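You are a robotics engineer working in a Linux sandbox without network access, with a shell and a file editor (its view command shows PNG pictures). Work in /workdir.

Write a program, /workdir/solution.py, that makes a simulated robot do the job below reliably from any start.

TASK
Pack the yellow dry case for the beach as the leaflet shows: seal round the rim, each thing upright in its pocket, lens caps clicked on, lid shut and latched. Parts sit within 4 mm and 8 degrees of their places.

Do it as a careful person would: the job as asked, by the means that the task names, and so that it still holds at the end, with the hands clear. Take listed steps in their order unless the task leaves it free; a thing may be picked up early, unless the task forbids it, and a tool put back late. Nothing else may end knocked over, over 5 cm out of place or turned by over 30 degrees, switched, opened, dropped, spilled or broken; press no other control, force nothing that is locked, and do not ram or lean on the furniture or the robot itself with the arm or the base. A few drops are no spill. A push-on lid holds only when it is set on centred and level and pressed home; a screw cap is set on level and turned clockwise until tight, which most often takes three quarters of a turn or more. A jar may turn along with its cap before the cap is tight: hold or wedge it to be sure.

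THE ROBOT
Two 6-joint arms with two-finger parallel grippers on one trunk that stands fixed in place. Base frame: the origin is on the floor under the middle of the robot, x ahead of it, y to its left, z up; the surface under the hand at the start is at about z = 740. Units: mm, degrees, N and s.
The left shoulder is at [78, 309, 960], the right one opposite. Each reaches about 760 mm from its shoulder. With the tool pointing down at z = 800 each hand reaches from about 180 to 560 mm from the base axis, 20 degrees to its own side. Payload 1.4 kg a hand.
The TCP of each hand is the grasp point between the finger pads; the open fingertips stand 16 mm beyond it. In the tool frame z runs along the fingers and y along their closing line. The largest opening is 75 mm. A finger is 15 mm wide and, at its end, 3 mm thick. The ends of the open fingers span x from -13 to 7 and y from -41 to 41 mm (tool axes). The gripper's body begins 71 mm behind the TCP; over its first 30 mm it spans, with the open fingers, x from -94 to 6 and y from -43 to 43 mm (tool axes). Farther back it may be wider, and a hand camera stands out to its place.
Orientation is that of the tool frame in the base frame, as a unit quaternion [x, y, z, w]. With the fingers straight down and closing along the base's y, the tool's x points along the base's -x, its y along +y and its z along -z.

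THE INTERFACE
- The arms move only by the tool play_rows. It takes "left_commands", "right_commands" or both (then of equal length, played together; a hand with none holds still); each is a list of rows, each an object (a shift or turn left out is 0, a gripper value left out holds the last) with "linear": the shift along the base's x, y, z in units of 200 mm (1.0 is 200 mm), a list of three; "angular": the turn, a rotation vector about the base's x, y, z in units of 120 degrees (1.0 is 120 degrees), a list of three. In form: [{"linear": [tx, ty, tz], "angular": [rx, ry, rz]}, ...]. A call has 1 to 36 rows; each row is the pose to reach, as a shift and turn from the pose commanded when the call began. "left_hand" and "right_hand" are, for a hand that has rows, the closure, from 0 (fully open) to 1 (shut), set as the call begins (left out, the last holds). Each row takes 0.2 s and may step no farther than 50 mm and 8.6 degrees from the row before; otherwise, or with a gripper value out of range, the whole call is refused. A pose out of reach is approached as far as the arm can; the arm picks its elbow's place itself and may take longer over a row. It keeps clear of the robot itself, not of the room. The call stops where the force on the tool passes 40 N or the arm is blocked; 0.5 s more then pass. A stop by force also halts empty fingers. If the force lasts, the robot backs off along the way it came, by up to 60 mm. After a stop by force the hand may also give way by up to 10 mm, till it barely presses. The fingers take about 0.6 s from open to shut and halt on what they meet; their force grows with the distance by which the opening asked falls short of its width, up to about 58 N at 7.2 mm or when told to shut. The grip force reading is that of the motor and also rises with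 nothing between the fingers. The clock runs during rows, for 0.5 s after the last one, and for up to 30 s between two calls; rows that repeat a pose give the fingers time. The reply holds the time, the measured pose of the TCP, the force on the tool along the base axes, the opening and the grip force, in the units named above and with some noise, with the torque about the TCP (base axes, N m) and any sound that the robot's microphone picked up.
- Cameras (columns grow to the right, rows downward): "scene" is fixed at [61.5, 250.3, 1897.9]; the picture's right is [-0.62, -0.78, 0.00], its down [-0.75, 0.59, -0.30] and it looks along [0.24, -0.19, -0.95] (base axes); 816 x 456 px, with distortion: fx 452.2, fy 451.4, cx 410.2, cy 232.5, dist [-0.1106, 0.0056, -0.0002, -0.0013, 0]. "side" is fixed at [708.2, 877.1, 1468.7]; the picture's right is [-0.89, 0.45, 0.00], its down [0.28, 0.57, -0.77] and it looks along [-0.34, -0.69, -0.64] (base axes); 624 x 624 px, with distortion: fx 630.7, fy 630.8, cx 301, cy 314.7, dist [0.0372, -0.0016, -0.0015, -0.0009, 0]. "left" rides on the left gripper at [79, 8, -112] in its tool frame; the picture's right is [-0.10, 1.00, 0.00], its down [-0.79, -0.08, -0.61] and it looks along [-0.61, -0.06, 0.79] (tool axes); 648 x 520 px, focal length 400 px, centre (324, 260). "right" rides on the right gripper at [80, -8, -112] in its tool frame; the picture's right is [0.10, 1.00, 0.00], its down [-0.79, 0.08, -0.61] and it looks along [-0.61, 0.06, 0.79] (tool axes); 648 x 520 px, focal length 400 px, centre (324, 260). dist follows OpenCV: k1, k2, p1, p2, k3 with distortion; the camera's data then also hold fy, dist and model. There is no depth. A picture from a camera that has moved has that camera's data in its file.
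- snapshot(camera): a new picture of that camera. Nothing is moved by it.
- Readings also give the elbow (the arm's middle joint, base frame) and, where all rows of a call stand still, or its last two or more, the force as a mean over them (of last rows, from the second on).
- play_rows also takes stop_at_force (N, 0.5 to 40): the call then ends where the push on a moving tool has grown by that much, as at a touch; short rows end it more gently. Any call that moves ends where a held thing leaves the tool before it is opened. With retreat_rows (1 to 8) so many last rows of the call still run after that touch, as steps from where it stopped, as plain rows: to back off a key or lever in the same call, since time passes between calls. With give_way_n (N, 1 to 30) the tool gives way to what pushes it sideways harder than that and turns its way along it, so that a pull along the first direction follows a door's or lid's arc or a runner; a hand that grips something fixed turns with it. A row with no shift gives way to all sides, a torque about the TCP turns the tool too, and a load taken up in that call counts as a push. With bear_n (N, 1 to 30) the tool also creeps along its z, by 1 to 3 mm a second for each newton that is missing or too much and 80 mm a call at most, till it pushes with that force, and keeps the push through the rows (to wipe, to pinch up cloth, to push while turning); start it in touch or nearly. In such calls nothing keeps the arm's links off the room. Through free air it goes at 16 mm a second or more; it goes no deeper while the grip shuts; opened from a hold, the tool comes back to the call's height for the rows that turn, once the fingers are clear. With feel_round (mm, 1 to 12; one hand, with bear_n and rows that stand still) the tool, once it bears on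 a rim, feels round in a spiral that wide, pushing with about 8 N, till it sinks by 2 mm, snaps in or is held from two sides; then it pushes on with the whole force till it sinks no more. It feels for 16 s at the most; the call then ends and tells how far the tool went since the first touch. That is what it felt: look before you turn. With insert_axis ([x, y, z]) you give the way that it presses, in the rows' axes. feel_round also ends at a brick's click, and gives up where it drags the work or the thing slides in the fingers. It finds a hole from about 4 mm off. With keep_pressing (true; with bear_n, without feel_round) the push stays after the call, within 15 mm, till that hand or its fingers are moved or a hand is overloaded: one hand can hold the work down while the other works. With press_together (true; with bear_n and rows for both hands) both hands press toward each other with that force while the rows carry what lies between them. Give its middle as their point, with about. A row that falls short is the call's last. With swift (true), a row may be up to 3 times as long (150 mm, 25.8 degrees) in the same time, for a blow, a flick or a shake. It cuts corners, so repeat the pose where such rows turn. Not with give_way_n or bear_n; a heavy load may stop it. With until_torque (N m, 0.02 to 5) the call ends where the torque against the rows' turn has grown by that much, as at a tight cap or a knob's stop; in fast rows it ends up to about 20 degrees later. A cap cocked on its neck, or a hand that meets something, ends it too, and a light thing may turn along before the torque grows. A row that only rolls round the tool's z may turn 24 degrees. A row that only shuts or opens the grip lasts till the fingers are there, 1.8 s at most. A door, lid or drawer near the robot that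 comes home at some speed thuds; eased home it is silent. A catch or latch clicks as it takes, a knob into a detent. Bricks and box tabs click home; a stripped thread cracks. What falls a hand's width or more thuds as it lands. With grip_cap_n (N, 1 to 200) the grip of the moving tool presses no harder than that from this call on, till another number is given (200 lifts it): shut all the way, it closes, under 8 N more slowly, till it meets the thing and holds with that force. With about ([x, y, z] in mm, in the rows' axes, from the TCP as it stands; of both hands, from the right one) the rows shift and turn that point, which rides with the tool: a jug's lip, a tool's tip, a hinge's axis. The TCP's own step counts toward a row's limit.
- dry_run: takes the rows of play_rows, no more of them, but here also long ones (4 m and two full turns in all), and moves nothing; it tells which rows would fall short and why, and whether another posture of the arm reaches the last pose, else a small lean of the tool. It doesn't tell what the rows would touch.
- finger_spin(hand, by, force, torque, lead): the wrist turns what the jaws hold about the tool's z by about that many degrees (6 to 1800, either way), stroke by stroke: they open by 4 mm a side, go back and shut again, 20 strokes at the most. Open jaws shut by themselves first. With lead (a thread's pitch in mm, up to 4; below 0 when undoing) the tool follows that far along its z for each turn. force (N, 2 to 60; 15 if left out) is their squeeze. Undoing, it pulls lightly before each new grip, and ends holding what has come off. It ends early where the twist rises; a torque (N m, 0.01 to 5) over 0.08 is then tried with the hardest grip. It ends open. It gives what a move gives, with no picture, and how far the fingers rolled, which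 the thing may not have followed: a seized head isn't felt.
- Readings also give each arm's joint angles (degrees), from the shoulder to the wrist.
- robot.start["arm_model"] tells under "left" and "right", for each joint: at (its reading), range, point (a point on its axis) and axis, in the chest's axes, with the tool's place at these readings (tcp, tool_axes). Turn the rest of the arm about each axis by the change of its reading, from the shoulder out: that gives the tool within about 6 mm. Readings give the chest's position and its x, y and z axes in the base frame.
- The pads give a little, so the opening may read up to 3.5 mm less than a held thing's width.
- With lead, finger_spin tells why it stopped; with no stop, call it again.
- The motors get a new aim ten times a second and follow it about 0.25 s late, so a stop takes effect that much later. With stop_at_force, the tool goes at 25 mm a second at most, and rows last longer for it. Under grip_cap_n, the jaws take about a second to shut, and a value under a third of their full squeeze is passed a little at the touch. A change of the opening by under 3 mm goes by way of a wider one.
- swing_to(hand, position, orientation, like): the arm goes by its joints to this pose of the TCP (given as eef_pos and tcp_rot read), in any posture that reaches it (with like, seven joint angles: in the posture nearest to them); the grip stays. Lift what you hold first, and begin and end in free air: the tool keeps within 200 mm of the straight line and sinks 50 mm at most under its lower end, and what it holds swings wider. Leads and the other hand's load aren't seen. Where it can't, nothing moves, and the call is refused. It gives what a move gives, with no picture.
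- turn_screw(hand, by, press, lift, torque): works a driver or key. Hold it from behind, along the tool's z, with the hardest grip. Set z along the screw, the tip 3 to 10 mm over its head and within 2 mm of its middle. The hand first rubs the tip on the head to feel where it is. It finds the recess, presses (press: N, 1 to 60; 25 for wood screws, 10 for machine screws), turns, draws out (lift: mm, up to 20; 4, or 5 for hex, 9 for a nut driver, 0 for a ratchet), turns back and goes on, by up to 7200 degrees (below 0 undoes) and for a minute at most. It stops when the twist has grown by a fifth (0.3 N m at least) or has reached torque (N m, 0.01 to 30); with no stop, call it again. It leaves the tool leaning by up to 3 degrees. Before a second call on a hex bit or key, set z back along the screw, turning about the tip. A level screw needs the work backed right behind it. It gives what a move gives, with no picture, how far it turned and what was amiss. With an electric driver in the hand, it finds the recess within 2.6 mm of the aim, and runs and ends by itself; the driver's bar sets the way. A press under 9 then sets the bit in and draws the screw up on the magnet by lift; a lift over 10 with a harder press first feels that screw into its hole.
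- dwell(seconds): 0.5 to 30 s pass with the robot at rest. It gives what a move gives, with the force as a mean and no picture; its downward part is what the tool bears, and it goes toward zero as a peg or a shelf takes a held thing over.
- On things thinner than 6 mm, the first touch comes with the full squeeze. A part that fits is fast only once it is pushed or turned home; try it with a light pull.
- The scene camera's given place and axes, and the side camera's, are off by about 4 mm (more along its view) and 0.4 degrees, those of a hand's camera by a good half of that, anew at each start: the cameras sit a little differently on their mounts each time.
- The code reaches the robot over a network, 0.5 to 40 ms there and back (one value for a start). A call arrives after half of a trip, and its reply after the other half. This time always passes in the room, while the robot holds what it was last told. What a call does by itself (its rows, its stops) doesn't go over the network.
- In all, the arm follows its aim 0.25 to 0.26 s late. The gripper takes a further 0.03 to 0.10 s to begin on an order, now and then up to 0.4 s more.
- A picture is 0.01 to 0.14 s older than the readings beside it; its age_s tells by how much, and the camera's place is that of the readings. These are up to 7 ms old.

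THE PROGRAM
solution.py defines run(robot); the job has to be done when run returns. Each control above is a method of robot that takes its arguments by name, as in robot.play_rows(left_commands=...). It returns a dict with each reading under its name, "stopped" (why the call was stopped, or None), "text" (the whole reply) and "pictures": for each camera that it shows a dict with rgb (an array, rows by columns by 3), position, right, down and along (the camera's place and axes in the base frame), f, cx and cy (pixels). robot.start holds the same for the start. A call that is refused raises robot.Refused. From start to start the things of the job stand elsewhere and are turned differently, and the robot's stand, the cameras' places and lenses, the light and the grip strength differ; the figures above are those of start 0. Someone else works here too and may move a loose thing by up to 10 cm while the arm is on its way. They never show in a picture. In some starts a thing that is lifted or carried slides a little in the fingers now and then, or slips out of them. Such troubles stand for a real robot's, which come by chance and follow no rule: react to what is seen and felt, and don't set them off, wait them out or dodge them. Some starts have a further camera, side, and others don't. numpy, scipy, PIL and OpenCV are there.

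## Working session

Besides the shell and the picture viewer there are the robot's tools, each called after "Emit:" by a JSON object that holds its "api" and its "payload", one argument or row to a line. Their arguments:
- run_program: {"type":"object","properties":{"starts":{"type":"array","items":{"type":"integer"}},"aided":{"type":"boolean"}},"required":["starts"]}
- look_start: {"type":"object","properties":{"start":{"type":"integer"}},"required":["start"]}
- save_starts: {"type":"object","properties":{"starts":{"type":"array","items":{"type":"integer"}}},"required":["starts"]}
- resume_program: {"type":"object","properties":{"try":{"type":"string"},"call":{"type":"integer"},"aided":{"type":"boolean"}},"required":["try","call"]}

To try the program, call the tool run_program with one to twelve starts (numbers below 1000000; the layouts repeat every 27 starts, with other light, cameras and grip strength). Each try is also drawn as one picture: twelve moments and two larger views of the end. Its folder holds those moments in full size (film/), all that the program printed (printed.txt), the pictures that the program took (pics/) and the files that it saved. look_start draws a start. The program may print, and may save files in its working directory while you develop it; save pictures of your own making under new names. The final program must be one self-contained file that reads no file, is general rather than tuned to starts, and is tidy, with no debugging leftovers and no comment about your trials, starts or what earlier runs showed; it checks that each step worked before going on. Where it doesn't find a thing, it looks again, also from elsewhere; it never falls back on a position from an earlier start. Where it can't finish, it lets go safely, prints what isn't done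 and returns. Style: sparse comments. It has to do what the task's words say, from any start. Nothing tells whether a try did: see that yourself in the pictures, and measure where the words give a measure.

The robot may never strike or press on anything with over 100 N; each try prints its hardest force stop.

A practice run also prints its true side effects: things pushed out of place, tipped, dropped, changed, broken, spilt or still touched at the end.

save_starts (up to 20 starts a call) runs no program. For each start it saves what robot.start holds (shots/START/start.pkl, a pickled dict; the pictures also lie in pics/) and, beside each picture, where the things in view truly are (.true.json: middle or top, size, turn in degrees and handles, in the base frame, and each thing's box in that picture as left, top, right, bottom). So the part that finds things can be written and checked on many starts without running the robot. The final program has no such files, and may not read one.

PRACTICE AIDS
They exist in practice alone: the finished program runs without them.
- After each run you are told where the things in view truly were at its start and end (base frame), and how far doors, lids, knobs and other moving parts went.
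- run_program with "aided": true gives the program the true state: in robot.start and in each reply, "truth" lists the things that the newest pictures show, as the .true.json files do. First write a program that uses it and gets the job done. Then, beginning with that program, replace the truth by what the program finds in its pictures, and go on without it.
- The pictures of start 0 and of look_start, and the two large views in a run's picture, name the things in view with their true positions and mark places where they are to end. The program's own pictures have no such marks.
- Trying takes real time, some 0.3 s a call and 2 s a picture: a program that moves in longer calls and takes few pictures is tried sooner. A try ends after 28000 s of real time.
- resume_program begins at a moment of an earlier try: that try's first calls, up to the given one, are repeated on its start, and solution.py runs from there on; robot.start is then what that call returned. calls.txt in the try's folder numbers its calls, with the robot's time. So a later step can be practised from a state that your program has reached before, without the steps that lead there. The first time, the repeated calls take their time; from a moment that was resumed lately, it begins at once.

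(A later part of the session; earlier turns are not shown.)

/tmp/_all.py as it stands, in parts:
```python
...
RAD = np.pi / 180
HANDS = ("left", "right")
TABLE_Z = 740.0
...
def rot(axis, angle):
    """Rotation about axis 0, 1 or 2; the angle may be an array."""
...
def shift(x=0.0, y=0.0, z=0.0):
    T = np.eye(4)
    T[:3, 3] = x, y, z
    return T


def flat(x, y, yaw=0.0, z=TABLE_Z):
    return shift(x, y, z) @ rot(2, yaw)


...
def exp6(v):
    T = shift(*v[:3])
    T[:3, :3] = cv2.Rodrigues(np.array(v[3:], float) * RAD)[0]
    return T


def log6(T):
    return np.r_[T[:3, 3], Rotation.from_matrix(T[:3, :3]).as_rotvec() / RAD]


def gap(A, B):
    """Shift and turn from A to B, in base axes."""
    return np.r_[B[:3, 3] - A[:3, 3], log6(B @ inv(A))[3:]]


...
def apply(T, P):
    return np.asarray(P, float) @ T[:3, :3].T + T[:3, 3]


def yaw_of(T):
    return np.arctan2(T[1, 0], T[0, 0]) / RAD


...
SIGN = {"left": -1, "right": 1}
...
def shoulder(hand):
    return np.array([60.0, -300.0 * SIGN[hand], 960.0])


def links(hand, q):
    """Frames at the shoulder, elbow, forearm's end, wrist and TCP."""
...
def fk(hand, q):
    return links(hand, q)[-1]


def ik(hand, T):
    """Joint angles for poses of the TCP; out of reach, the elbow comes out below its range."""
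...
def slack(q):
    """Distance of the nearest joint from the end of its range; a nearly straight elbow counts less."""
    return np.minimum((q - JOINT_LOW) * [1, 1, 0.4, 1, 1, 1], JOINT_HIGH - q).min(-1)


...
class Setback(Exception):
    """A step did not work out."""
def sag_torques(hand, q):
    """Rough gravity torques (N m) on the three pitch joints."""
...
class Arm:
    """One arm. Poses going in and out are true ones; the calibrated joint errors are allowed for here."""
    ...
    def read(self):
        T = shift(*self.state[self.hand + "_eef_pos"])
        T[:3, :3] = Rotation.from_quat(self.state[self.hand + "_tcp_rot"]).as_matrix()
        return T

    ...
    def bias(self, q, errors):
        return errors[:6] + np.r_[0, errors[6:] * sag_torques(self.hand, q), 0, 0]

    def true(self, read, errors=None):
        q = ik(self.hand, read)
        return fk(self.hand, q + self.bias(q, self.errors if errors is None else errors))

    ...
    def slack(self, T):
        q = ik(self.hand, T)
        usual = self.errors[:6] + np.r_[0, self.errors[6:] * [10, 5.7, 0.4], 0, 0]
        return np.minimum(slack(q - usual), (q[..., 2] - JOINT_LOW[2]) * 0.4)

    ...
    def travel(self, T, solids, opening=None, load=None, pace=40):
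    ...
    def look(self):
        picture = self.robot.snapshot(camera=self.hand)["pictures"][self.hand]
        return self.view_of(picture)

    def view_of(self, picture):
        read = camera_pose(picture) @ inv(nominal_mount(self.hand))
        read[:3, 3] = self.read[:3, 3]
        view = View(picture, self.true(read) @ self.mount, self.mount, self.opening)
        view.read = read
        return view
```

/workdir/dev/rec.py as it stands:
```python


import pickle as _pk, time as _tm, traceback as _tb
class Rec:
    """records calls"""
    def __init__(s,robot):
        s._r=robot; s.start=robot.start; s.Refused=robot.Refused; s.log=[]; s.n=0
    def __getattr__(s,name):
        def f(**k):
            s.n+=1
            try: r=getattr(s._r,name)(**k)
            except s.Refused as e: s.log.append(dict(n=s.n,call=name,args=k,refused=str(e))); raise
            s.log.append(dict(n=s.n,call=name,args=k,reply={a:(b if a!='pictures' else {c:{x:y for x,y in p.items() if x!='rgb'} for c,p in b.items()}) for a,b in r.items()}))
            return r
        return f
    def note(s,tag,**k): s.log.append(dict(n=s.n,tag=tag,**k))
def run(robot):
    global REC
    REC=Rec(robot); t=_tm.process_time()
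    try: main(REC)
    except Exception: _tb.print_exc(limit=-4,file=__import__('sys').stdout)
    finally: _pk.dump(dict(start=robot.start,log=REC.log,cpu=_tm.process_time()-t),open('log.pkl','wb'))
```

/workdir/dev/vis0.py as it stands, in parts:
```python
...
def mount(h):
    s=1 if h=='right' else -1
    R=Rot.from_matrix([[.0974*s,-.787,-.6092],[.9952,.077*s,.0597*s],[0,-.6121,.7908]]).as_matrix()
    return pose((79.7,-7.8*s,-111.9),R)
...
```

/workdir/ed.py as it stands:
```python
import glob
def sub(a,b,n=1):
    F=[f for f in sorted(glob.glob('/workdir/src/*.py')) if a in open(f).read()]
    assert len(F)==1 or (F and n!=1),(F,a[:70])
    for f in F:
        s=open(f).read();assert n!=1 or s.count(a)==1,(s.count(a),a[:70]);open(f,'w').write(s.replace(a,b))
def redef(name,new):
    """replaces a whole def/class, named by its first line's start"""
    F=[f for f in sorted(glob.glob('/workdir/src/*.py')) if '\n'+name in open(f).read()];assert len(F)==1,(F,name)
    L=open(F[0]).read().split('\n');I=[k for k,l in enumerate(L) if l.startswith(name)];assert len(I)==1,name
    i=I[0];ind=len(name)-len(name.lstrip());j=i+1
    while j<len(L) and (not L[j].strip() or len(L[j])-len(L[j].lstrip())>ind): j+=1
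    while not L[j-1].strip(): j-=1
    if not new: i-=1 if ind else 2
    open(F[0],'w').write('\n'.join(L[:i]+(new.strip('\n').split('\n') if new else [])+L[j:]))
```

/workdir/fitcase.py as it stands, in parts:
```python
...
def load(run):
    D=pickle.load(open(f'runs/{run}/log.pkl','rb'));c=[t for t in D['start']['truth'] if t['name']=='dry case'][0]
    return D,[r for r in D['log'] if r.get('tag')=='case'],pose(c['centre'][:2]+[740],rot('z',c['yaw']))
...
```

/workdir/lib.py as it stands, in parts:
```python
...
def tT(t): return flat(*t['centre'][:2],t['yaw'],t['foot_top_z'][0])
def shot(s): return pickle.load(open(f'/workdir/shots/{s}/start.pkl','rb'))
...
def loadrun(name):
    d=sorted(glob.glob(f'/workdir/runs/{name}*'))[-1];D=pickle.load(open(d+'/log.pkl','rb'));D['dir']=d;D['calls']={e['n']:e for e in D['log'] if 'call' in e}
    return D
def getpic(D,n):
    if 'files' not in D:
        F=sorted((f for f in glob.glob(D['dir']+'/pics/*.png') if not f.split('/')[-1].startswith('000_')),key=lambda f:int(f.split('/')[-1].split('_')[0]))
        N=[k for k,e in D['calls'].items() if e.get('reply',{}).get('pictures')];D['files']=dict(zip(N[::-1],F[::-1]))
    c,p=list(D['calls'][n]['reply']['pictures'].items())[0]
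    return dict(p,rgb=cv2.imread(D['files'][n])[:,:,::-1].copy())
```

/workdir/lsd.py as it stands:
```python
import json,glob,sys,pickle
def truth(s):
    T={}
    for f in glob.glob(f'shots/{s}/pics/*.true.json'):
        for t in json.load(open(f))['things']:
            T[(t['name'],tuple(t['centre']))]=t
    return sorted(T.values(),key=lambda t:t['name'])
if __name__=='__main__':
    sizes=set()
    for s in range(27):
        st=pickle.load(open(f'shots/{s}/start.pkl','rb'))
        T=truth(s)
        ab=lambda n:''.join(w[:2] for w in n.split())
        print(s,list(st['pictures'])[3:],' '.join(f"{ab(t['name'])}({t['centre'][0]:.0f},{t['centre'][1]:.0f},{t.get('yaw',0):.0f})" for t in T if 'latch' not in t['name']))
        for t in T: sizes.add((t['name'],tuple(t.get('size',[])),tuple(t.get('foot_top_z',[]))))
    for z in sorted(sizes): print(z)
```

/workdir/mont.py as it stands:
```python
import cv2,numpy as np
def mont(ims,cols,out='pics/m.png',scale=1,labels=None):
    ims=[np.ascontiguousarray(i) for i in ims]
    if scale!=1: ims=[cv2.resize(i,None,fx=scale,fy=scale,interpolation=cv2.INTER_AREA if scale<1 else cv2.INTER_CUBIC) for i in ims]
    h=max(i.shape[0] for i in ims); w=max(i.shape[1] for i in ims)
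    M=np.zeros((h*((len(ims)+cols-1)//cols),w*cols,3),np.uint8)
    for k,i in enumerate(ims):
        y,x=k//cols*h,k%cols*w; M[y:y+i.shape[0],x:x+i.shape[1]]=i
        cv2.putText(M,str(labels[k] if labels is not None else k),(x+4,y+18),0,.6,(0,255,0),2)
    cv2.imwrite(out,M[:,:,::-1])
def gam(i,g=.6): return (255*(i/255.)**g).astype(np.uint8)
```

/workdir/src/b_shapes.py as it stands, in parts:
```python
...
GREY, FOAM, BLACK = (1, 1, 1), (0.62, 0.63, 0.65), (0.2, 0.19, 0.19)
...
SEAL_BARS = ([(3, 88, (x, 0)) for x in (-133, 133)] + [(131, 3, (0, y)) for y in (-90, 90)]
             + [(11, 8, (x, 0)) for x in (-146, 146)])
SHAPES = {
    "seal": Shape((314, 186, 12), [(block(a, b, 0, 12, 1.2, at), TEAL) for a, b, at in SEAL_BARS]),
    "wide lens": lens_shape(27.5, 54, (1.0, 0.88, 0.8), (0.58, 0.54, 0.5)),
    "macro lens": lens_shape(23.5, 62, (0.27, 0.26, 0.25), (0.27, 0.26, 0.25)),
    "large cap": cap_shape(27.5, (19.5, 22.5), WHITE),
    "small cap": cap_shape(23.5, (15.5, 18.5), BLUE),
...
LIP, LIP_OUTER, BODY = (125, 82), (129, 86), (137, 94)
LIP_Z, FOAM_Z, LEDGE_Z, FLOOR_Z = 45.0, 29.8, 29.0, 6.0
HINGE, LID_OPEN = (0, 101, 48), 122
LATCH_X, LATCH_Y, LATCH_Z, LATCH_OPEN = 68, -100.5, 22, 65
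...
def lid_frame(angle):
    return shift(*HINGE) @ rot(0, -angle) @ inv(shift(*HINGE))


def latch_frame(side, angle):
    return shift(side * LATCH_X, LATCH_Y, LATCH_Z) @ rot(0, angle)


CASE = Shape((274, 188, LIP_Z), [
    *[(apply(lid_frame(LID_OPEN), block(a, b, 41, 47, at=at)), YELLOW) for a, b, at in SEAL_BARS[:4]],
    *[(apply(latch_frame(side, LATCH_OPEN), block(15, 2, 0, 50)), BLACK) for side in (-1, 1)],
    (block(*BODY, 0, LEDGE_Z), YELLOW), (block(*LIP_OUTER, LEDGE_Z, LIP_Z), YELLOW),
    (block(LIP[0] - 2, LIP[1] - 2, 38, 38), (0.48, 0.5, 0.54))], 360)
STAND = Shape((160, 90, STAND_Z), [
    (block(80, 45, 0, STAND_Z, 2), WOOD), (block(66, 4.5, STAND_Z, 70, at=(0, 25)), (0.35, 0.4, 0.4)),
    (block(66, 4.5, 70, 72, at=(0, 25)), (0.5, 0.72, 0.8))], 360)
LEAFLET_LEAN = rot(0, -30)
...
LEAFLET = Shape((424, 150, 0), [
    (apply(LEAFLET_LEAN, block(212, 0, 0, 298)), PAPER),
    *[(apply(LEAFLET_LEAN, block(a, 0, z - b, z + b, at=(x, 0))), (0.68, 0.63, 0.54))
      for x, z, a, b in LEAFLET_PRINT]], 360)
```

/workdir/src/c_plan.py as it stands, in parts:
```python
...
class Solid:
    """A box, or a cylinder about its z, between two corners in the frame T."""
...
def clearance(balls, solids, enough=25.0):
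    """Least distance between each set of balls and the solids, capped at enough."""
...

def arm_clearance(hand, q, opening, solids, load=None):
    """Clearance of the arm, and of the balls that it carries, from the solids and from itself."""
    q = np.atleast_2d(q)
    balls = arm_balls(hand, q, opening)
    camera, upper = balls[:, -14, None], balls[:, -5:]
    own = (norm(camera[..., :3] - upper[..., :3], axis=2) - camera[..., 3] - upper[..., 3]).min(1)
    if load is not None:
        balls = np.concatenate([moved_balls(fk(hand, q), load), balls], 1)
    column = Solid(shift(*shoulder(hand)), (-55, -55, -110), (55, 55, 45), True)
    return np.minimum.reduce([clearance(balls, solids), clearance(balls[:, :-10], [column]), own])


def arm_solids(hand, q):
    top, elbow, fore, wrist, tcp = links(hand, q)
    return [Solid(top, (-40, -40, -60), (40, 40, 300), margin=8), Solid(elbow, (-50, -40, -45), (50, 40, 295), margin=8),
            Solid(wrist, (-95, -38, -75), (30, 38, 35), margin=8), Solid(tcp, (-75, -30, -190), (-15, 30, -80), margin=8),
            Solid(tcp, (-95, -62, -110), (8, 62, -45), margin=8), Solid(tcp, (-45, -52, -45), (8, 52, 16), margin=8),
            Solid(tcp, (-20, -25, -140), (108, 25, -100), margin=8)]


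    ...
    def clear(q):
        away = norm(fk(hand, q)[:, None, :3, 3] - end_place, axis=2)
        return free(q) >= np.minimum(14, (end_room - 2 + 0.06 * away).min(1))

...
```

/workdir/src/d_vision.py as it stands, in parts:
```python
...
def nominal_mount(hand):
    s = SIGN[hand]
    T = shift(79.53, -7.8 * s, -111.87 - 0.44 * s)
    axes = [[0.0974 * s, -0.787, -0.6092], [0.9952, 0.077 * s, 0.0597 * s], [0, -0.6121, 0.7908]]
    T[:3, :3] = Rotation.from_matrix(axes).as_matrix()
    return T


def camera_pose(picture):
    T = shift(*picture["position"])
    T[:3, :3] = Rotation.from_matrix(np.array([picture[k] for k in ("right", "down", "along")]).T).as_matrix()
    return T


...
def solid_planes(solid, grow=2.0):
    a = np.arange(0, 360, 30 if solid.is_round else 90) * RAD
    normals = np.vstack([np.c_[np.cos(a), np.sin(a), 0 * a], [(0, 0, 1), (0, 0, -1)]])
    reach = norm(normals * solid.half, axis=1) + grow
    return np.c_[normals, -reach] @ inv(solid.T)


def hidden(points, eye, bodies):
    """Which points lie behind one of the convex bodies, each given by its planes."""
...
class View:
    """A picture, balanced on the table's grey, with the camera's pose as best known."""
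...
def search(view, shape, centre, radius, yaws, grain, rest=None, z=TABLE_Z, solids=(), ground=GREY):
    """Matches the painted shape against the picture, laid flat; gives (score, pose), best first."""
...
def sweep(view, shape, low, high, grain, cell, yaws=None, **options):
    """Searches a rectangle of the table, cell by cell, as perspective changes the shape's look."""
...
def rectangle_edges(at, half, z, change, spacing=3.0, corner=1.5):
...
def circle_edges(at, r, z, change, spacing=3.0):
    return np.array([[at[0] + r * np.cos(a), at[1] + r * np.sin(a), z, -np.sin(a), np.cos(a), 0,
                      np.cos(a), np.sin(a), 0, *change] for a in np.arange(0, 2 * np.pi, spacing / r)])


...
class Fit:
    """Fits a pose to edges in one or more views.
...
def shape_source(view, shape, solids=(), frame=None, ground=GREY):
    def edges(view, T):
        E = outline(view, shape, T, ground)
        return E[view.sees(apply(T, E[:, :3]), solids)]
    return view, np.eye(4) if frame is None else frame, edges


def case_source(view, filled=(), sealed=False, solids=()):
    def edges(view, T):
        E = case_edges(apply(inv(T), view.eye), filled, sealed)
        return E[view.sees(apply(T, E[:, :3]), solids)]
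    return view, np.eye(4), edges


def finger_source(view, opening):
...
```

View /workdir/pics/m.png

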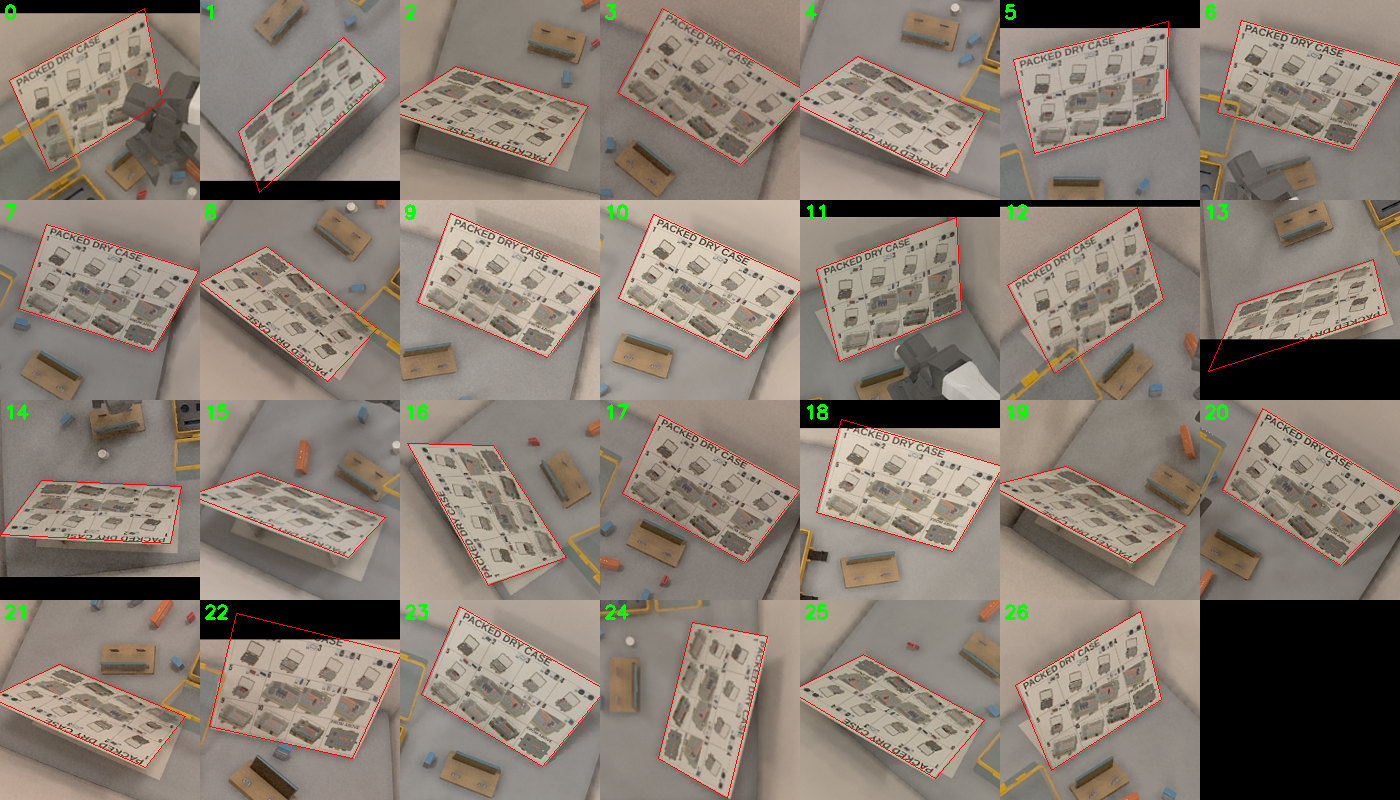

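```bash
cd /workdir && cat > src/f_world.py <<'E'


# ---------------------------------------------------------------- what is where

class Thing:
    def __init__(self, name, T, shape=None):
        self.name, self.T, self.shape = name, T, shape or SHAPES[name]

    @property
    def centre(self):
        return apply(self.T, (0, 0, self.shape.height / 2))

    def solids(self, margin=0.0):
        if self.name == "seal":
            return [Solid(self.T @ shift(*at), (-a, -b, 0), (a, b, 12), margin=margin) for a, b, at in SEAL_BARS]
        a, b, height = self.shape.size / (2, 2, 1)
        return [Solid(self.T, (-a, -b, 0), (a, b, height), self.shape.is_round, margin)]

    def balls(self, T):
        """Points on the thing's edges if it stood at T, as balls."""
        a, b, height = self.shape.size / (2, 2, 1)
        if self.name == "seal":
            rims = [rectangle_edges((0, 0), half, 0, GREY, spacing, 0) for half, spacing in (((136, 93), 12), ((a, 8), 400))]
        elif self.shape.is_round:
            rims = [circle_edges((0, 0), a, z, GREY, 12) for z in (0, height)]
        else:
            rims = [rectangle_edges((0, 0), (a, b), z, GREY, min(12, 2 * a), 0) for z in (0, height)]
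        points = apply(T, np.vstack(rims)[:, :3])
        return np.c_[points, np.zeros(len(points))]


def lid_solids(T):
    return [Solid(T, (-137, -94, 79), (137, 94, 84)), Solid(T, (-21, -112, 43), (21, -90, 53)),
            Solid(T, (-84, -102, 43), (84, -90, 58)),
            *[Solid(T @ shift(*at), (-a - 1, -b - 1, 41), (a + 1, b + 1, 84)) for a, b, at in SEAL_BARS[:4]]]


def tray_solids(T, sealed):
    (a, b), (c, d) = LIP, BODY if sealed else LIP_OUTER
    solids = [Solid(T, (-BODY[0], -BODY[1], 0), (*BODY, FOAM_Z)), Solid(T, (-100, 94, 20), (100, 108, 54))]
    for S in (T, T @ rot(2, 180)):
        solids += [Solid(S, (a, -d, 0), (c, d, LIP_Z)), Solid(S, (-c, b, 0), (c, d, LIP_Z))]
        solids += [Solid(S, (c, -9, LEDGE_Z), (158, 9, LEDGE_Z + 12))] * sealed
    return solids + [Solid(T @ shift(side * LATCH_X), (-22, -108, 12), (22, -94, 30)) for side in (-1, 1)]


def park_pose(hand, turn=0):
    return fk(hand, (-SIGN[hand] * turn, -52, 115, 80, 0, 0))


class World:
    """Keeps the places of everything, and calibrates the arms by what they see."""

    def __init__(self, robot):
        self.robot, self.state = robot, dict(robot.start)
        self.arms = [Arm(robot, hand, self.state) for hand in HANDS]
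        self.case = self.leaflet = self.scene = None
        self.scene_error = np.eye(4)
        self.loose, self.filled, self.sealed = [], [], False
        self.lid, self.latches = LID_OPEN, {-1: LATCH_OPEN, 1: LATCH_OPEN}
        self.wall_y = -520.0
        spread = [1, 1, 1.2, 2, 2, 3, 0.04, 0.1, 0.6]
        self.covariance = np.diag(np.square(spread * 2 + [7, 7, 1.5]))

    # ---- obstacles

    def other(self, arm):
        return self.arms[arm is self.arms[0]]

    def packed(self):
        return [Thing(name, self.case @ shift(x, y, z)) for name, x, y, z in self.filled]

    def room_solids(self):
        base = np.eye(4)
        solids = [Solid(base, (-999, -1500, 0), (1500, 1500, TABLE_Z)),
                  Solid(base, (-200, -420, 793), (161, 420, 853), margin=4), Solid(base, (-70, -40, 0), (10, 40, 1400)),
                  Solid(base, (-999, -1500, 0), (1500, self.wall_y, 1400))]
        if self.leaflet is not None:
            solids.append(Solid(self.leaflet @ LEAFLET_LEAN, (-212, 0, 0), (212, 4, 298), margin=10))
        return solids

    def case_solids(self, lid=True, latches=(-1, 1)):
        if self.case is None:
            return []
        solids = tray_solids(self.case, self.sealed) + [s for thing in self.packed() for s in thing.solids()]
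        solids += [Solid(self.case @ latch_frame(side, self.latches[side]), (-16, -5, 0), (16, 9, 54)) for side in latches]
        return solids + lid_solids(self.case @ lid_frame(self.lid)) * lid

    def solids(self, arm=None, but=(), **parts):
        """Everything in the way of this arm, except the given things."""
        solids = self.room_solids() + self.case_solids(**parts)
        solids += [s for thing in self.loose if thing not in but for s in thing.solids(1.5 * (thing.name != "stand"))]
        return solids + [s for a in self.arms if a is not arm for s in arm_solids(a.hand, ik(a.hand, a.pose))]

    def screens(self, arm=None, but=()):
        """What blocks the view; the lid is clear."""
        return self.solids(arm, but, lid=False)[1:]

    # ---- calibration

    def correct(self, arm, view, fit, is_case=True):
        """Kalman update of the joint errors and the case's place; a thing on the table gives height and level only."""
        seen = arm.mount @ inv(view.T) @ fit.T
        x = np.r_[self.arms[0].errors, self.arms[1].errors, self.case[:2, 3], yaw_of(self.case)]
        own = slice(0, 9) if arm is self.arms[0] else slice(9, 18)
        rows = slice(0, 6) if is_case else slice(2, 5)

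        def misfit(x):
            level = flat(*x[18:]) if is_case else flat(*fit.T[:2, 3], yaw_of(fit.T))
            return log6(inv(level) @ arm.true(view.read, x[own]) @ seen)[rows]

        r = misfit(x)
        H = np.array([misfit(x + 0.01 * e) - r for e in np.eye(21)]).T * 100
        noise = (3 * fit.covariance + np.diag(np.square([0.6, 0.6, 0.6, 0.15, 0.15, 0.15])))[rows, rows]
        P = self.covariance + np.diag(np.square([0.01] * 6 + [0] * 3 + [0.01] * 6 + [0] * 3 + [0.15, 0.15, 0.05]))
        if is_case and r @ np.linalg.solve(H @ P @ H.T + noise, r) > 25:
            P += np.diag(np.square([0] * 18 + [50, 50, 20]))
        K = P @ H.T @ inv(H @ P @ H.T + noise)
        x, self.covariance = x - K @ r, P - K @ H @ P
        self.arms[0].errors, self.arms[1].errors, self.case = x[:9], x[9:18], flat(*x[18:])
        view.T = arm.true(view.read) @ arm.mount

    def fit_mount(self, arm, view):
        fit = Fit([finger_source(view, arm.opening)], np.eye(4), (1.4, 1.4, 2.5, 0.2, 0.2, 0.2), arm.mount)
        if fit.quality > 0.5:
            arm.mount = inv(fit.T) @ arm.mount
        return fit.quality > 0.5

    def fit_case(self, arm, view, extra=(), but=(), doubt=1.0):
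        """Edge fit of the case, widening the search if need be; None if it is not seen."""
        screens = [s for thing in self.packed() + self.loose if thing not in but for s in thing.solids()] + list(extra)
        source = case_source(view, self.filled, self.sealed, screens + self.room_solids()[1:2])
        spread = np.array([1.5, 1.5, 1.2, 0.3, 0.3, 0.5])
        fit = Fit([source], self.case, spread * doubt)
        if fit.quality < 0.62:
            yaws = yaw_of(self.case) + np.arange(-24, 25, 3)
            starts = [self.case] + [T for _, T in search(view, CASE, self.case[:2, 3], 125, yaws, 4, solids=screens)[:1]]
            fit = max([fit] + [Fit([source], T, spread * [3, 3, doubt, doubt, doubt, 3]) for T in starts],
                      key=lambda f: f.quality)
        return fit if fit.quality > 0.5 and fit.count > 40 else None

    def calibrate(self, arm):
        """Looks at the case from postures that differ as much as possible."""
        if not self.fit_mount(arm, arm.view_of(self.robot.start["pictures"][arm.hand])):
            self.fit_mount(arm, arm.look())
        used, good = [], 0
        while good < 5:
            if len(used) == 10:
                raise Setback("the %s camera does not find the case" % arm.hand)
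            distance, room = ((340, 50), (290, 40), (250, 30))[min(good, 2)]
            poses = self.vantages(arm, apply(self.case, (0, 0, FOAM_Z)), (distance, distance + 60), room)
            q = ik(arm.hand, poses) * [3, 2, 2, 1.5, 1.5, 1]
            k = norm(q[:, None] - used, axis=2).min(1).argmax() if used else 0
            used.append(q[k])
            arm.travel(poses[k], self.solids(arm), 75)
            view = arm.look()
            fit = self.fit_case(arm, view, doubt=(6, 3.5, 2.5, 2, 2)[good])
            if fit:
                self.correct(arm, view, fit)
                good += 1

    # ---- looking

    def vantages(self, arm, point, distances, room=20, but=(), steepest=42):
        """Clear poses whose camera looks at the point, the most downward views first."""
        eye, ray = arm.mount[:3, 3], arm.mount[:3, :3] @ (0, -0.28, 0.96)
        away = point - shoulder(arm.hand)
        heading = np.arctan2(away[1], away[0]) / RAD
        yaw, lean, side = np.mgrid[-100:101:20, -15:61:7.5, -20:21:20].reshape(3, -1)
        turns = rot(2, heading) @ rot(1, -lean) @ rot(0, side) @ rot(2, yaw) @ rot(1, 180)
        poses = np.vstack([shift(*point) @ turns @ shift(*-(eye + d * ray)) for d in distances])
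        slant = np.arccos(-poses[:, 2, :3] @ ray) / RAD
        keep = (arm.slack(poses) > 7) & (slant < steepest)
        poses = poses[keep][np.argsort(slant[keep] + 0.12 * abs(ik(arm.hand, poses[keep])[:, 5]))]
        poses = poses[arm_clearance(arm.hand, ik(arm.hand, poses), 75, self.solids(arm), enough=room + 1.0) > room]
        eyes = (poses @ arm.mount)[:, :3, 3]
        walls = [solid_planes(s, 6) for s in self.solids(arm, but)[1:] if s.distance(point) > 12]
        open_view = ~hidden(eyes, point, walls)
        if not open_view.any() and steepest < 60:
            return self.vantages(arm, point, [*distances, max(distances) + 80], room, but, steepest + 10)
        if not len(poses):
            raise Setback("nowhere to look from")
        return poses[open_view] if open_view.any() else poses

    def park(self, arm, turn=0):
        if norm(gap(arm.pose, park_pose(arm.hand, turn))) > 25:
            arm.travel(park_pose(arm.hand, turn), self.solids(arm))

    def view_scene(self, rank=0):
        """A picture from above, with the arms where they hide least (or second least, and so on)."""
        x, y = np.mgrid[200:720:25, -450:700:25].reshape(2, -1)
        eye = np.array(self.robot.start["pictures"]["scene"]["position"])
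        for arm in self.arms:
            def cover(turn):
                bodies = [solid_planes(s) for s in arm_solids(arm.hand, ik(arm.hand, park_pose(arm.hand, turn)))]
                return hidden(np.c_[x, y, TABLE_Z + 0 * x], eye, bodies).sum()
            self.park(arm, sorted((0, 25, 50), key=cover)[rank % 3])
        picture = self.robot.snapshot(camera="scene")["pictures"]["scene"]
        self.scene = View(picture, self.scene_error @ camera_pose(picture))
        return self.scene

    def find_furniture(self):
        for attempt in range(3):
            view = self.view_scene(-attempt)
            screens = self.screens()
            found = sweep(view, CASE, (250, -350), (720, 550), 7, 330, solids=screens)
            if found and found[0][0] > 0.5:
                break
        else:
            raise Setback("the case is not to be seen")
        self.case = Fit([case_source(view, solids=screens)], found[0][1], (5, 5, 0, 0, 0, 2.5)).T
        found = sweep(view, LEAFLET, (480, -520), (900, 520), 9, 180, np.arange(-112, -66, 4), solids=screens)
        if found and found[0][0] > 0.5:
            self.leaflet = Fit([shape_source(view, LEAFLET, screens)], found[0][1], (8, 8, 0, 0, 0, 2)).T
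E
python3 - <<'E'
from ed import *
sub('def arm_clearance(hand, q, opening, solids, load=None):','def arm_clearance(hand, q, opening, solids, load=None, enough=25.0):')
sub('[clearance(balls, solids), clearance(balls[:, :-10], [column]), own]','[clearance(balls, solids, enough), clearance(balls[:, :-10], [column], enough), own]')
sub('''        read = camera_pose(picture) @ inv(nominal_mount(self.hand))
        read[:3, 3] = self.read[:3, 3]
''','''        read = camera_pose(picture) @ inv(nominal_mount(self.hand))
''')
E
cat > dev/e3.py <<'E'
def main(robot):
    w=World(robot);w.find_furniture()
    C0=w.case.copy();TR={}
    def tr():
        for e in robot.log:
            for t in e.get('reply',{}).get('truth',[]):
                TR[t['name'],tuple(np.round(np.array(t['centre'])/1))]=t
    for arm in w.arms:
        w.calibrate(arm);w.park(arm)
    tr();T=[]
    for t in TR.values():
        if t['name'] in _NM and all(u['name']!=t['name'] or norm(np.subtract(u['centre'],t['centre']))>10 for u in T): T.append(t)
    for t in T:
        n=_NM[t['name']]
        if n=='case': print('case',gap(_tT(t),C0).round(1),gap(_tT(t),w.case).round(1))
        else: w.loose.append(Thing(n,_tT(t),STAND if n=='stand' else None))
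    for arm in w.arms:
        print(arm.errors.round(2))
        for th in w.loose:
            if (th.T[1,3]>40)==(arm.hand=='left'):
                P=w.vantages(arm,th.centre,(330,) if th.name in('seal','stand') else (215,),but=[th])
                arm.travel(P[int(len(P)*.6)],w.solids(arm),75);v=arm.look()
                REC.note('view',T=v.T,mount=arm.mount,hand=arm.hand,name=th.name,pose=th.T)
        w.park(arm)
    REC.note('world',loose=[(t.name,t.T) for t in w.loose],case=w.case,leaflet=w.leaflet)
E
cat >> dev/rec.py <<'E'
_NM={'wide lens':'wide lens','macro lens':'macro lens','large lens cap':'large cap','small lens cap':'small cap','orange power bank':'power bank','spare phone':'phone','spare battery':'battery','silica gel canister':'canister','pocket card reader':'card reader','camera card':'card','case seal':'seal','dry case':'case','slotted block':'stand'}
def _tT(t): return flat(*t['centre'][:2],t['yaw'],t['foot_top_z'][0])
np.set_printoptions(precision=2,suppress=True,linewidth=170)
E
cat > t.py <<'E'
from lib import *
D=loadrun('007')
for n,e in D['calls'].items():
    if e['call']=='snapshot' and e['args']['camera'] in HANDS:
        h=e['args']['camera'];k=n
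        while 'left_eef_pos' not in D['calls'][k]['reply']:k-=1
        p=e['reply']['pictures'][h];print(h,p['position'],p['right'],log6(inv(nominal_mount(h))@inv(Arm(None,h,D['calls'][k]['reply']).read)@camera_pose(p)))
print(D['calls'][3]['reply']['text'])
E
python3 t.py
```

```text
right [ 348.6 -268.1  902.9] [-0.99  0.04 -0.12] [-0.02 -0.15 -0.02 -0.05  0.1   0.11]
left [ 513.4  261.1 1029.5] [ 0.47 -0.12  0.87] [-0.34  0.02 -0.3  -0.02 -0.07 -0.07]
right [ 348.4 -268.2  902.8] [-0.99  0.04 -0.12] [ 0.32 -0.25 -0.1  -0.04  0.01 -0.01]
right [ 348.5 -268.1  902.8] [-0.99  0.04 -0.12] [ 0.22 -0.23  0.01 -0.05  0.01 -0.01]
t: 8.2
left_eef_pos: [277.3, 437.2, 1010.4]
left_tcp_rot: [-0.001, 1.0, 0.004, 0.0]
left_wrist_force: [-0.2, -0.9, 0.2]
left_torque: [0.02, 0.01, 0.03]
left_grip_width: 75.0
left_grip_force: 0.1
left_joint angles: [-27.4, 5.2, 0.0, 92.3, 82.3, 90.4, -27.3]
left_elbow: [99.0, 320.2, 1223.0]
right_eef_pos: [316.0, 53.3, 797.0]
right_tcp_rot: [-0.035, 0.998, 0.006, 0.05]
right_wrist_force: [10.7, 3.1, 2.8]
right_torque: [0.02, 0.17, 0.04]
right_grip_width: 0.0
right_grip_force: 40.0
right_joint angles: [51.3, 47.6, 0.0, 78.9, 49.3, 93.9, 47.2]
right_elbow: [194.0, -132.1, 1138.3]
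right joints allow a turn about the tool's z of: [70.0, -170.0]
chest position: [0.0, -0.0, 960.1]
chest axes: [[1.0, 0.0, -0.0001], [0.0, 1.0, 0.0], [0.0001, 0.0, 1.0]]
```

```bash
cd /workdir && cat > t.py <<'E'
from lib import *
for h in HANDS:
    M=[]
    for s in range(27):
        st=shot(s);a=Arm(None,h,st);M.append(log6(inv(nominal_mount(h))@inv(a.read)@camera_pose(st['pictures'][h])))
    print(h,np.mean(M,0))
E
python3 t.py; ls src dev; cat src/*.py dev/rec.py dev/e3.py > solution.py
```

```text
left [0.03 0.01 0.02 0.01 0.01 0.01]
right [-0.01 -0.03 -0.01  0.    0.01  0.  ]
dev:
e1.py
e2.py
e3.py
kin0.py
mv0.py
rec.py
vis0.py

src:
a_geom.py
b_shapes.py
c_plan.py
d_vision.py
e_arm.py
f_world.py
```

Emit:
{"api": "run_program", "payload": {
  "starts": [0,3],
  "aided": true
}}

```text
start 0: the program ran to its end; ended at 134 s after 55 calls; force stops 0; side effects: none; picture: runs/008_start0/film.png
truly, at the start (base frame, mm): dry case middle [398.0, 46.0, 766.0], turned -91.0 degrees; wide lens middle [245.0, 548.0, 767.0], turned 92.0 degrees; macro lens middle [226.0, 334.0, 771.0], turned 72.0 degrees; spare phone middle [454.0, -234.0, 779.0], turned -86.0 degrees; camera card middle [402.0, -197.0, 762.0], turned -86.0 degrees; camera card middle [408.0, -277.0, 762.0], turned -86.0 degrees; orange power bank middle [305.0, -352.0, 769.0], turned -176.0 degrees; spare battery middle [236.0, -144.0, 766.0], turned -131.0 degrees; spare battery middle [314.0, -295.0, 766.0], turned -33.0 degrees; spare battery middle [235.0, -210.0, 766.0], turned -91.0 degrees; pocket card reader middle [337.0, -180.0, 763.0], turned -18.0 degrees; silica gel canister middle [253.0, -292.0, 763.0], turned 80.0 degrees; case seal middle [451.0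, 449.0, 746.0], turned -96.0 degrees; large lens cap middle [207.0, 452.0, 746.0], turned -17.0 degrees; small lens cap middle [212.0, 246.0, 746.0], turned 169.0 degrees; right dry case latch middle [271.0, -19.0, 769.0], turned to 65.0 degrees (shut 0.0, open 65.0)
truly, at the end (base frame, mm): dry case middle [398.0, 46.0, 766.0], turned -91.0 degrees; wide lens middle [245.0, 548.0, 767.0], turned 92.0 degrees; macro lens middle [226.0, 334.0, 771.0], turned 72.0 degrees; spare phone middle [454.0, -234.0, 779.0], turned -86.0 degrees; camera card middle [402.0, -197.0, 762.0], turned -86.0 degrees; camera card middle [408.0, -277.0, 762.0], turned -86.0 degrees; orange power bank middle [305.0, -352.0, 769.0], turned -176.0 degrees; spare battery middle [236.0, -144.0, 766.0], turned -131.0 degrees; spare battery middle [314.0, -295.0, 766.0], turned -33.0 degrees; spare battery middle [235.0, -210.0, 766.0], turned -91.0 degrees; pocket card reader middle [337.0, -180.0, 763.0], turned -18.0 degrees; silica gel canister middle [253.0, -292.0, 763.0], turned 80.0 degrees; case seal middle [451.0, 449.0, 746.0], turned -96.0 degrees; large lens cap middle [207.0, 452.0, 746.0], turned -17.0 degrees; small lens cap middle [212.0, 246.0, 746.0], turned 169.0 degrees; left dry case latch middle [274.0, 117.0, 769.0], turned to 65.0 degrees (shut 0.0, open 65.0)
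truly, parts that move: right dry case latch turns from 0 (shut) to 65 (open) degrees: 65 at the start, 65 to 65 on the way, 65 at the end; left dry case latch turns from 0 (shut) to 65 (open) degrees: 65 at the start, 65 to 65 on the way, 65 at the end; dry case lid turns from 0 (shut) to 122 (open) degrees: 122 at the start, 122 to 122 on the way, 122 at the end
case [ 1.2 -9.1  0.   0.   0.  -0.4] [-1.1  1.3  0.   0.   0.  -0.3]
[ 1.26  0.09  0.67 -0.97 -1.49 -0.67  0.01  0.15  0.01]
[-0.65  1.03 -0.01  0.2   0.4   4.11 -0.02  0.1  -0.04]

start 3: the program ran to its end; ended at 150 s after 59 calls; force stops 0; side effects: none; picture: runs/008_start3/film.png
truly, at the start (base frame, mm): dry case middle [557.0, 212.0, 766.0], turned -44.0 degrees; wide lens middle [330.0, 779.0, 767.0], turned -23.0 degrees; macro lens middle [348.0, 440.0, 771.0], turned -178.0 degrees; spare phone middle [553.0, -142.0, 779.0], turned -109.0 degrees; camera card middle [519.0, -88.0, 762.0], turned -109.0 degrees; camera card middle [493.0, -163.0, 762.0], turned -109.0 degrees; orange power bank middle [395.0, -224.0, 769.0], turned 3.0 degrees; spare battery middle [407.0, -47.0, 766.0], turned 21.0 degrees; spare battery middle [342.0, -284.0, 766.0], turned -133.0 degrees; spare battery middle [547.0, -13.0, 766.0], turned 110.0 degrees; pocket card reader middle [283.0, 270.0, 763.0], turned -45.0 degrees; silica gel canister middle [404.0, -133.0, 763.0], turned -100.0 degrees; case seal middle [588.0, 638.0, 746.0], turned -52.0 degrees; large lens cap middle [342.0, 540.0, 746.0], turned -13.0 degrees; small lens cap middle [328.0, 357.0, 746.0], turned -47.0 degrees; left dry case latch middle [421.0, 169.0, 769.0], turned to 65.0 degrees (shut 0.0,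 open 65.0)
truly, at the end (base frame, mm): dry case middle [557.0, 212.0, 766.0], turned -44.0 degrees; wide lens middle [330.0, 779.0, 767.0], turned -23.0 degrees; macro lens middle [287.0, 478.0, 771.0], turned 180.0 degrees; spare phone middle [553.0, -142.0, 779.0], turned -109.0 degrees; camera card middle [519.0, -88.0, 762.0], turned -109.0 degrees; camera card middle [493.0, -163.0, 762.0], turned -109.0 degrees; orange power bank middle [395.0, -224.0, 769.0], turned 3.0 degrees; spare battery middle [407.0, -47.0, 766.0], turned 21.0 degrees; spare battery middle [342.0, -284.0, 766.0], turned -133.0 degrees; spare battery middle [547.0, -13.0, 766.0], turned 110.0 degrees; pocket card reader middle [283.0, 270.0, 763.0], turned -45.0 degrees; silica gel canister middle [404.0, -133.0, 763.0], turned -100.0 degrees; case seal middle [588.0, 638.0, 746.0], turned -52.0 degrees; large lens cap middle [342.0, 540.0, 746.0], turned -13.0 degrees; small lens cap middle [328.0, 357.0, 746.0], turned -47.0 degrees; left dry case latch middle [421.0, 169.0, 769.0], turned to 65.0 degrees (shut 0.0, open 65.0)
truly, parts that move: left dry case latch turns from 0 (shut) to 65 (open) degrees: 65 at the start, 65 to 65 on the way, 65 at the end; right dry case latch turns from 0 (shut) to 65 (open) degrees: 65 at the start, 65 to 65 on the way, 65 at the end; dry case lid turns from 0 (shut) to 122 (open) degrees: 122 at the start, 122 to 122 on the way, 122 at the end
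case [-6.8  2.3  0.   0.   0.   0.7] [-7.4 12.3  0.   0.   0.   1.7]
[ 1.64  0.91  0.52  1.51 -0.32 -1.22 -0.04  0.1  -0.51]
[ 0.87  0.45 -0.06 -1.38  1.14 -3.1   0.03  0.08  0.02]
```

```bash
cd /workdir && cat >> lib.py <<'E'
class Replay:
    """feeds recorded replies back in order"""
    class Refused(Exception): pass
    class End(BaseException): pass
    def __init__(s,D,upto=10**9): s.D=D;s.start=D['start'];s.n=0;s.upto=upto;s.log=[]
    def note(s,*a,**k): pass
    def __getattr__(s,name):
        def f(**k):
            s.n+=1;e=s.D['calls'].get(s.n)
            if e is None or s.n>s.upto or e['call']!=name: raise s.End(s.n,name)
            r=dict(e['reply'])
            if r.get('pictures'): r['pictures']={list(r['pictures'])[0]:getpic(s.D,s.n)}
            return r
        return f
def state_at(D,n):
    while n>0 and 'left_eef_pos' not in D['calls'][n].get('reply',{}): n-=1
    return D['calls'][n]['reply'] if n else D['start']
def snaps(D): return [(n,e['args']['camera']) for n,e in D['calls'].items() if e['call']=='snapshot']
E
cat > t.py <<'E'
from lib import *
for name in sys.argv[1:]:
    D=loadrun(name);w=World(Replay(D));w.find_furniture();s=int(D['dir'].split('start')[-1])%27
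    C=tT([t for t in truth(s) if t['name']=='dry case'][0]);first=min(e['n'] for e in D['log'] if e.get('tag')=='view')
    for a in w.arms: w.fit_mount(a,a.view_of(D['start']['pictures'][a.hand]))
    good={h:0 for h in HANDS}
    for n,c in snaps(D):
        if c in HANDS and n<first:
            w.state.update(state_at(D,n));a=w.arms[c=='right'];v=a.view_of(getpic(D,n));f=w.fit_case(a,v,doubt=(6,3.5,2.5,2,2,2)[min(good[c],5)])
            if not f: print(n,'none');continue
            good[c]+=1;r=log6(inv(w.case)@f.T);w.correct(a,v,f);print(n,c[0],round(f.quality,2),f.count,r,gap(C,w.case)[[0,1,5]],ik(c,v.read).round())
E
python3 t.py 008_start0 008_start3
```

```text
5 l 0.94 670 [-11.35  -0.21   5.11   0.06   1.55  -1.74] [ 0.16 -7.12 -0.78] [-56.  31.  71.  77.  21.  80.]
7 l 0.92 631 [-5.08 -2.12 -2.05 -0.16  0.25  0.29] [-4.24 -4.34 -0.73] [ -6.  -9. 135.  31. -35. -67.]
9 l 0.92 598 [ 2.04 -0.53  2.84 -0.14 -0.43 -0.05] [-5.72 -4.85 -1.25] [-41. -17. 145.  14.   3.  98.]
11 l 0.93 546 [-0.07 -1.14  0.27 -0.66 -0.04 -0.25] [-5.68 -4.82 -1.15] [ -48.   26.   93.   56.   22. -110.]
13 l 0.93 616 [ 0.26 -2.35 -0.31 -0.64 -0.35 -0.14] [-5.93 -5.18 -1.28] [-23.  48.  61.  75. -18. -23.]
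16 r 0.94 653 [-8.09  3.16  1.44  0.04 -1.83  5.37] [-3.14 -1.55 -0.68] [ 64.  27.  65.  79. -23. -81.]
18 r 0.92 642 [-0.95 -6.59 -1.93 -0.97 -0.11 -0.1 ] [-0.9   1.45 -0.23] [ 20.   1. 125.  25.  33.  71.]
20 r 0.97 578 [ 1.88 -2.49 -0.28 -0.7  -0.54  0.21] [-0.99  1.52 -0.27] [ 55.  52.  49.  80. -20. 104.]
22 r 0.87 683 [ 1.32 -0.47  1.34 -0.23 -0.19 -0.27] [-1.26  1.14 -0.35] [  49.   -3.  134.   10.   -2. -102.]
24 r 0.92 628 [-0.38 -0.   -0.04 -0.33  0.27 -0.11] [-1.11  1.34 -0.34] [30. 33. 75. 62. 23. -2.]
5 l 0.87 661 [ 9.6  -0.17  2.57  1.14 -0.43 -1.73] [-8.25  0.19  0.26] [-27.  34.  67.  70.  23.  82.]
7 l 0.88 648 [-1.27  1.56  4.42  0.23 -0.46 -0.09] [-10.6    1.83   0.49] [ 14.   3. 124.  24. -33. -75.]
9 l 0.91 581 [ 1.12  0.89 -0.6   0.09  0.22  0.04] [-9.91  1.7   0.42] [ -7.  54.  43.  79.   0. -95.]
11 l 0.87 674 [-0.01 -1.77  1.55  0.03  0.1  -0.08] [-10.62   1.37   0.32] [-13.  -0. 131.  10.   2.  99.]
13 l 0.94 538 [ 0.79  0.39  0.55 -0.35  0.25  0.06] [-9.65  1.38  0.26] [ -0.  57.  41.  75. -20.  33.]
16 r 0.91 668 [16.58 -2.04 -3.94 -0.51  0.4  -2.49] [-8.92  4.74  0.57] [ 62.  40.  61.  46. -29. -86.]
18 r 0.91 575 [-5.62  0.59 -2.41 -1.14  0.51  0.12] [-7.52 11.65  1.5 ] [31. 60. 48. 39. 28. 89.]
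20 r 0.92 592 [-0.43 -0.56  0.13 -0.08  0.2   0.04] [-7.49 11.8   1.55] [ 45.  45.  68.  30.   0. 102.]
22 r 0.89 551 [-3.54 -0.04  0.59 -0.    0.02  0.27] [-7.66 11.71  1.63] [ 49.  57.  55.  30.  -3. -94.]
24 r 0.9 584 [ 1.67  0.08  0.39 -0.04  0.07 -0.19] [-7.42 12.33  1.66] [ 60.  59.  44.  45. -29. -65.]
```

```bash
cd /workdir && cat > t.py <<'E'
from lib import *
from scipy.optimize import least_squares
L=pickle.load(open('runs/005_start0/log.pkl','rb'))
class R: start=L['start']
w=World(R);w.case=flat(398,46,-91.3);E0={'left':[.9,.42,1.18,-1.03,-.96,-1.17,0,0,0],'right':[-.78,.59,.68,.08,.05,4.71,0,0,0]}
for a in w.arms:
    h=a.hand;a.errors=np.array(E0[h]);w.fit_mount(a,a.view_of(L['start']['pictures'][h]));O=[]
    for e in L['log']:
        if e.get('tag')=='case' and e['cam']==h:
            v=a.view_of(e['pic']);f=w.fit_case(a,v,doubt=2)
            if f and f.quality>.75: O.append((ik(h,v.read),inv(v.T)@f.T,ik(h,e['cmd']) ))
    def run(use):
        sd=np.r_[[1,1,1.2,2,2,3,.04,.1,.6],[.3*('r' in use)]*3,[2*('t' in use)]*3,[1*('s' in use)]*2,[.3*('b' in use)]*3,[.5*('f' in use)]*6,1,1,.4]
        def res(x,raw=False):
            p=x*sd;out=[]
            for q,Z,qc in O:
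                top,el,fo,wr,tc=links(h,q);F=np.array([0,0,-8.8]);m=np.cross(apply(tc,(-44,0,-115))-wr[:3,3],F)/1000
                t5=-m@wr[:3,0];t6=np.cross(tc[:3,0],F/8.8)@tc[:3,2];t4=sag_torques(h,q)[2]
                d=a.bias(q,p[:9])+np.r_[0,0,0,0,p[15]*t5,p[16]*t6]+np.r_[0,0,0,p[17:20]*np.tanh(np.array([t4,t5,t6])/.05)]+p[20:26]*(qc-q).clip(-1,1)
                out.append(log6(inv(flat(398+p[-3],46+p[-2],-91.3+p[-1]))@fk(h,q+d)@exp6(np.r_[p[12:15],p[9:12]])@a.mount@Z))
            return np.array(out) if raw else np.r_[(np.array(out)/[.5,.5,.5,.12,.12,.12]).ravel(),x]
        x=least_squares(res,np.zeros(len(sd))).x;print(h[0],use.ljust(5),np.sqrt((res(x,True)**2).mean(0)),(x*sd)[sd>0][6:-3])
    for u in ('','r','t','s','b','f','rt','rs','rsb','rtsbf'): run(u)
E
python3 t.py
```

```text
Traceback (most recent call last):
  File "/workdir/t.py", line 11, in <module>
    if f and f.quality>.75: O.append((ik(h,v.read),inv(v.T)@f.T,ik(h,e['cmd']) ))
                                                                     ~^^^^^^^
KeyError: 'cmd'
```

```bash
cd /workdir && sed -i "s/ik(h,e\['cmd'\])/ik(h,e['cmd'] if e.get('hand')==h else v.read)/" t.py && python3 t.py
```

```text
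l       [1.03 0.72 0.99 0.16 0.17 0.13] [0.   0.26 0.27]
l r     [0.9  0.72 1.   0.16 0.15 0.13] [-0.    0.22  0.19 -0.02  0.15  0.42]
l t     [0.77 0.74 0.94 0.14 0.18 0.13] [-0.    0.15  0.35  1.02 -0.43  0.89]
l s     [1.   0.69 0.99 0.16 0.18 0.11] [0.01 0.26 0.26 0.54 0.34]
l b     [0.95 0.64 1.01 0.15 0.17 0.12] [0.   0.26 0.01 0.21 0.05 0.06]
l f     [1.03 0.72 0.99 0.16 0.17 0.13] [ 0.    0.26  0.27  0.   -0.   -0.   -0.    0.    0.  ]
l rt    [0.77 0.73 0.95 0.14 0.16 0.13] [-0.    0.14  0.33 -0.03  0.09 -0.    0.85 -0.48  0.95]
l rs    [0.9  0.7  1.   0.16 0.16 0.11] [ 0.    0.23  0.18 -0.01  0.14  0.41  0.3   0.31]
l rsb   [0.82 0.64 1.02 0.15 0.14 0.12] [-0.    0.23 -0.09 -0.    0.14  0.43  0.62  0.08  0.22 -0.04  0.04]
l rtsbf [0.67 0.66 0.96 0.12 0.16 0.11] [ 0.    0.14  0.14 -0.01  0.08 -0.    0.83 -0.49  1.56  0.73  0.25  0.21 -0.03  0.02 -0.   -0.    0.    0.    0.   -0.  ]
r       [1.02 0.99 0.74 0.14 0.09 0.17] [-0.01  0.12  0.21]
r r     [0.99 0.9  0.74 0.14 0.09 0.17] [-0.    0.1   0.12  0.04  0.11 -0.09]
r t     [0.99 0.79 0.67 0.13 0.09 0.17] [-0.    0.07  0.11  1.02  0.08  0.28]
r s     [0.92 0.83 0.78 0.12 0.09 0.16] [ 0.01  0.14  0.18  1.29 -0.1 ]
r b     [0.96 0.89 0.78 0.12 0.09 0.17] [ 0.01  0.13  0.19 -0.    0.12  0.  ]
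r f     [1.02 0.99 0.74 0.14 0.09 0.17] [-0.01  0.12  0.21 -0.   -0.    0.   -0.    0.   -0.  ]
r rt    [0.98 0.79 0.67 0.12 0.09 0.17] [-0.    0.07  0.09  0.02  0.04  0.04  0.92  0.15  0.23]
r rs    [0.91 0.82 0.77 0.13 0.09 0.16] [ 0.01  0.14  0.16  0.03  0.02 -0.09  1.21 -0.1 ]
r rsb   [0.89 0.78 0.75 0.13 0.08 0.15] [ 0.    0.13  0.15  0.04  0.03 -0.06  2.54 -0.92  0.   -0.17  0.13]
r rtsbf [0.87 0.66 0.66 0.11 0.09 0.15] [ 0.01  0.05  0.36  0.01 -0.05  0.04  0.97  0.1   2.25  2.87 -0.89  0.01 -0.16  0.13  0.    0.    0.   -0.   -0.    0.  ]
```

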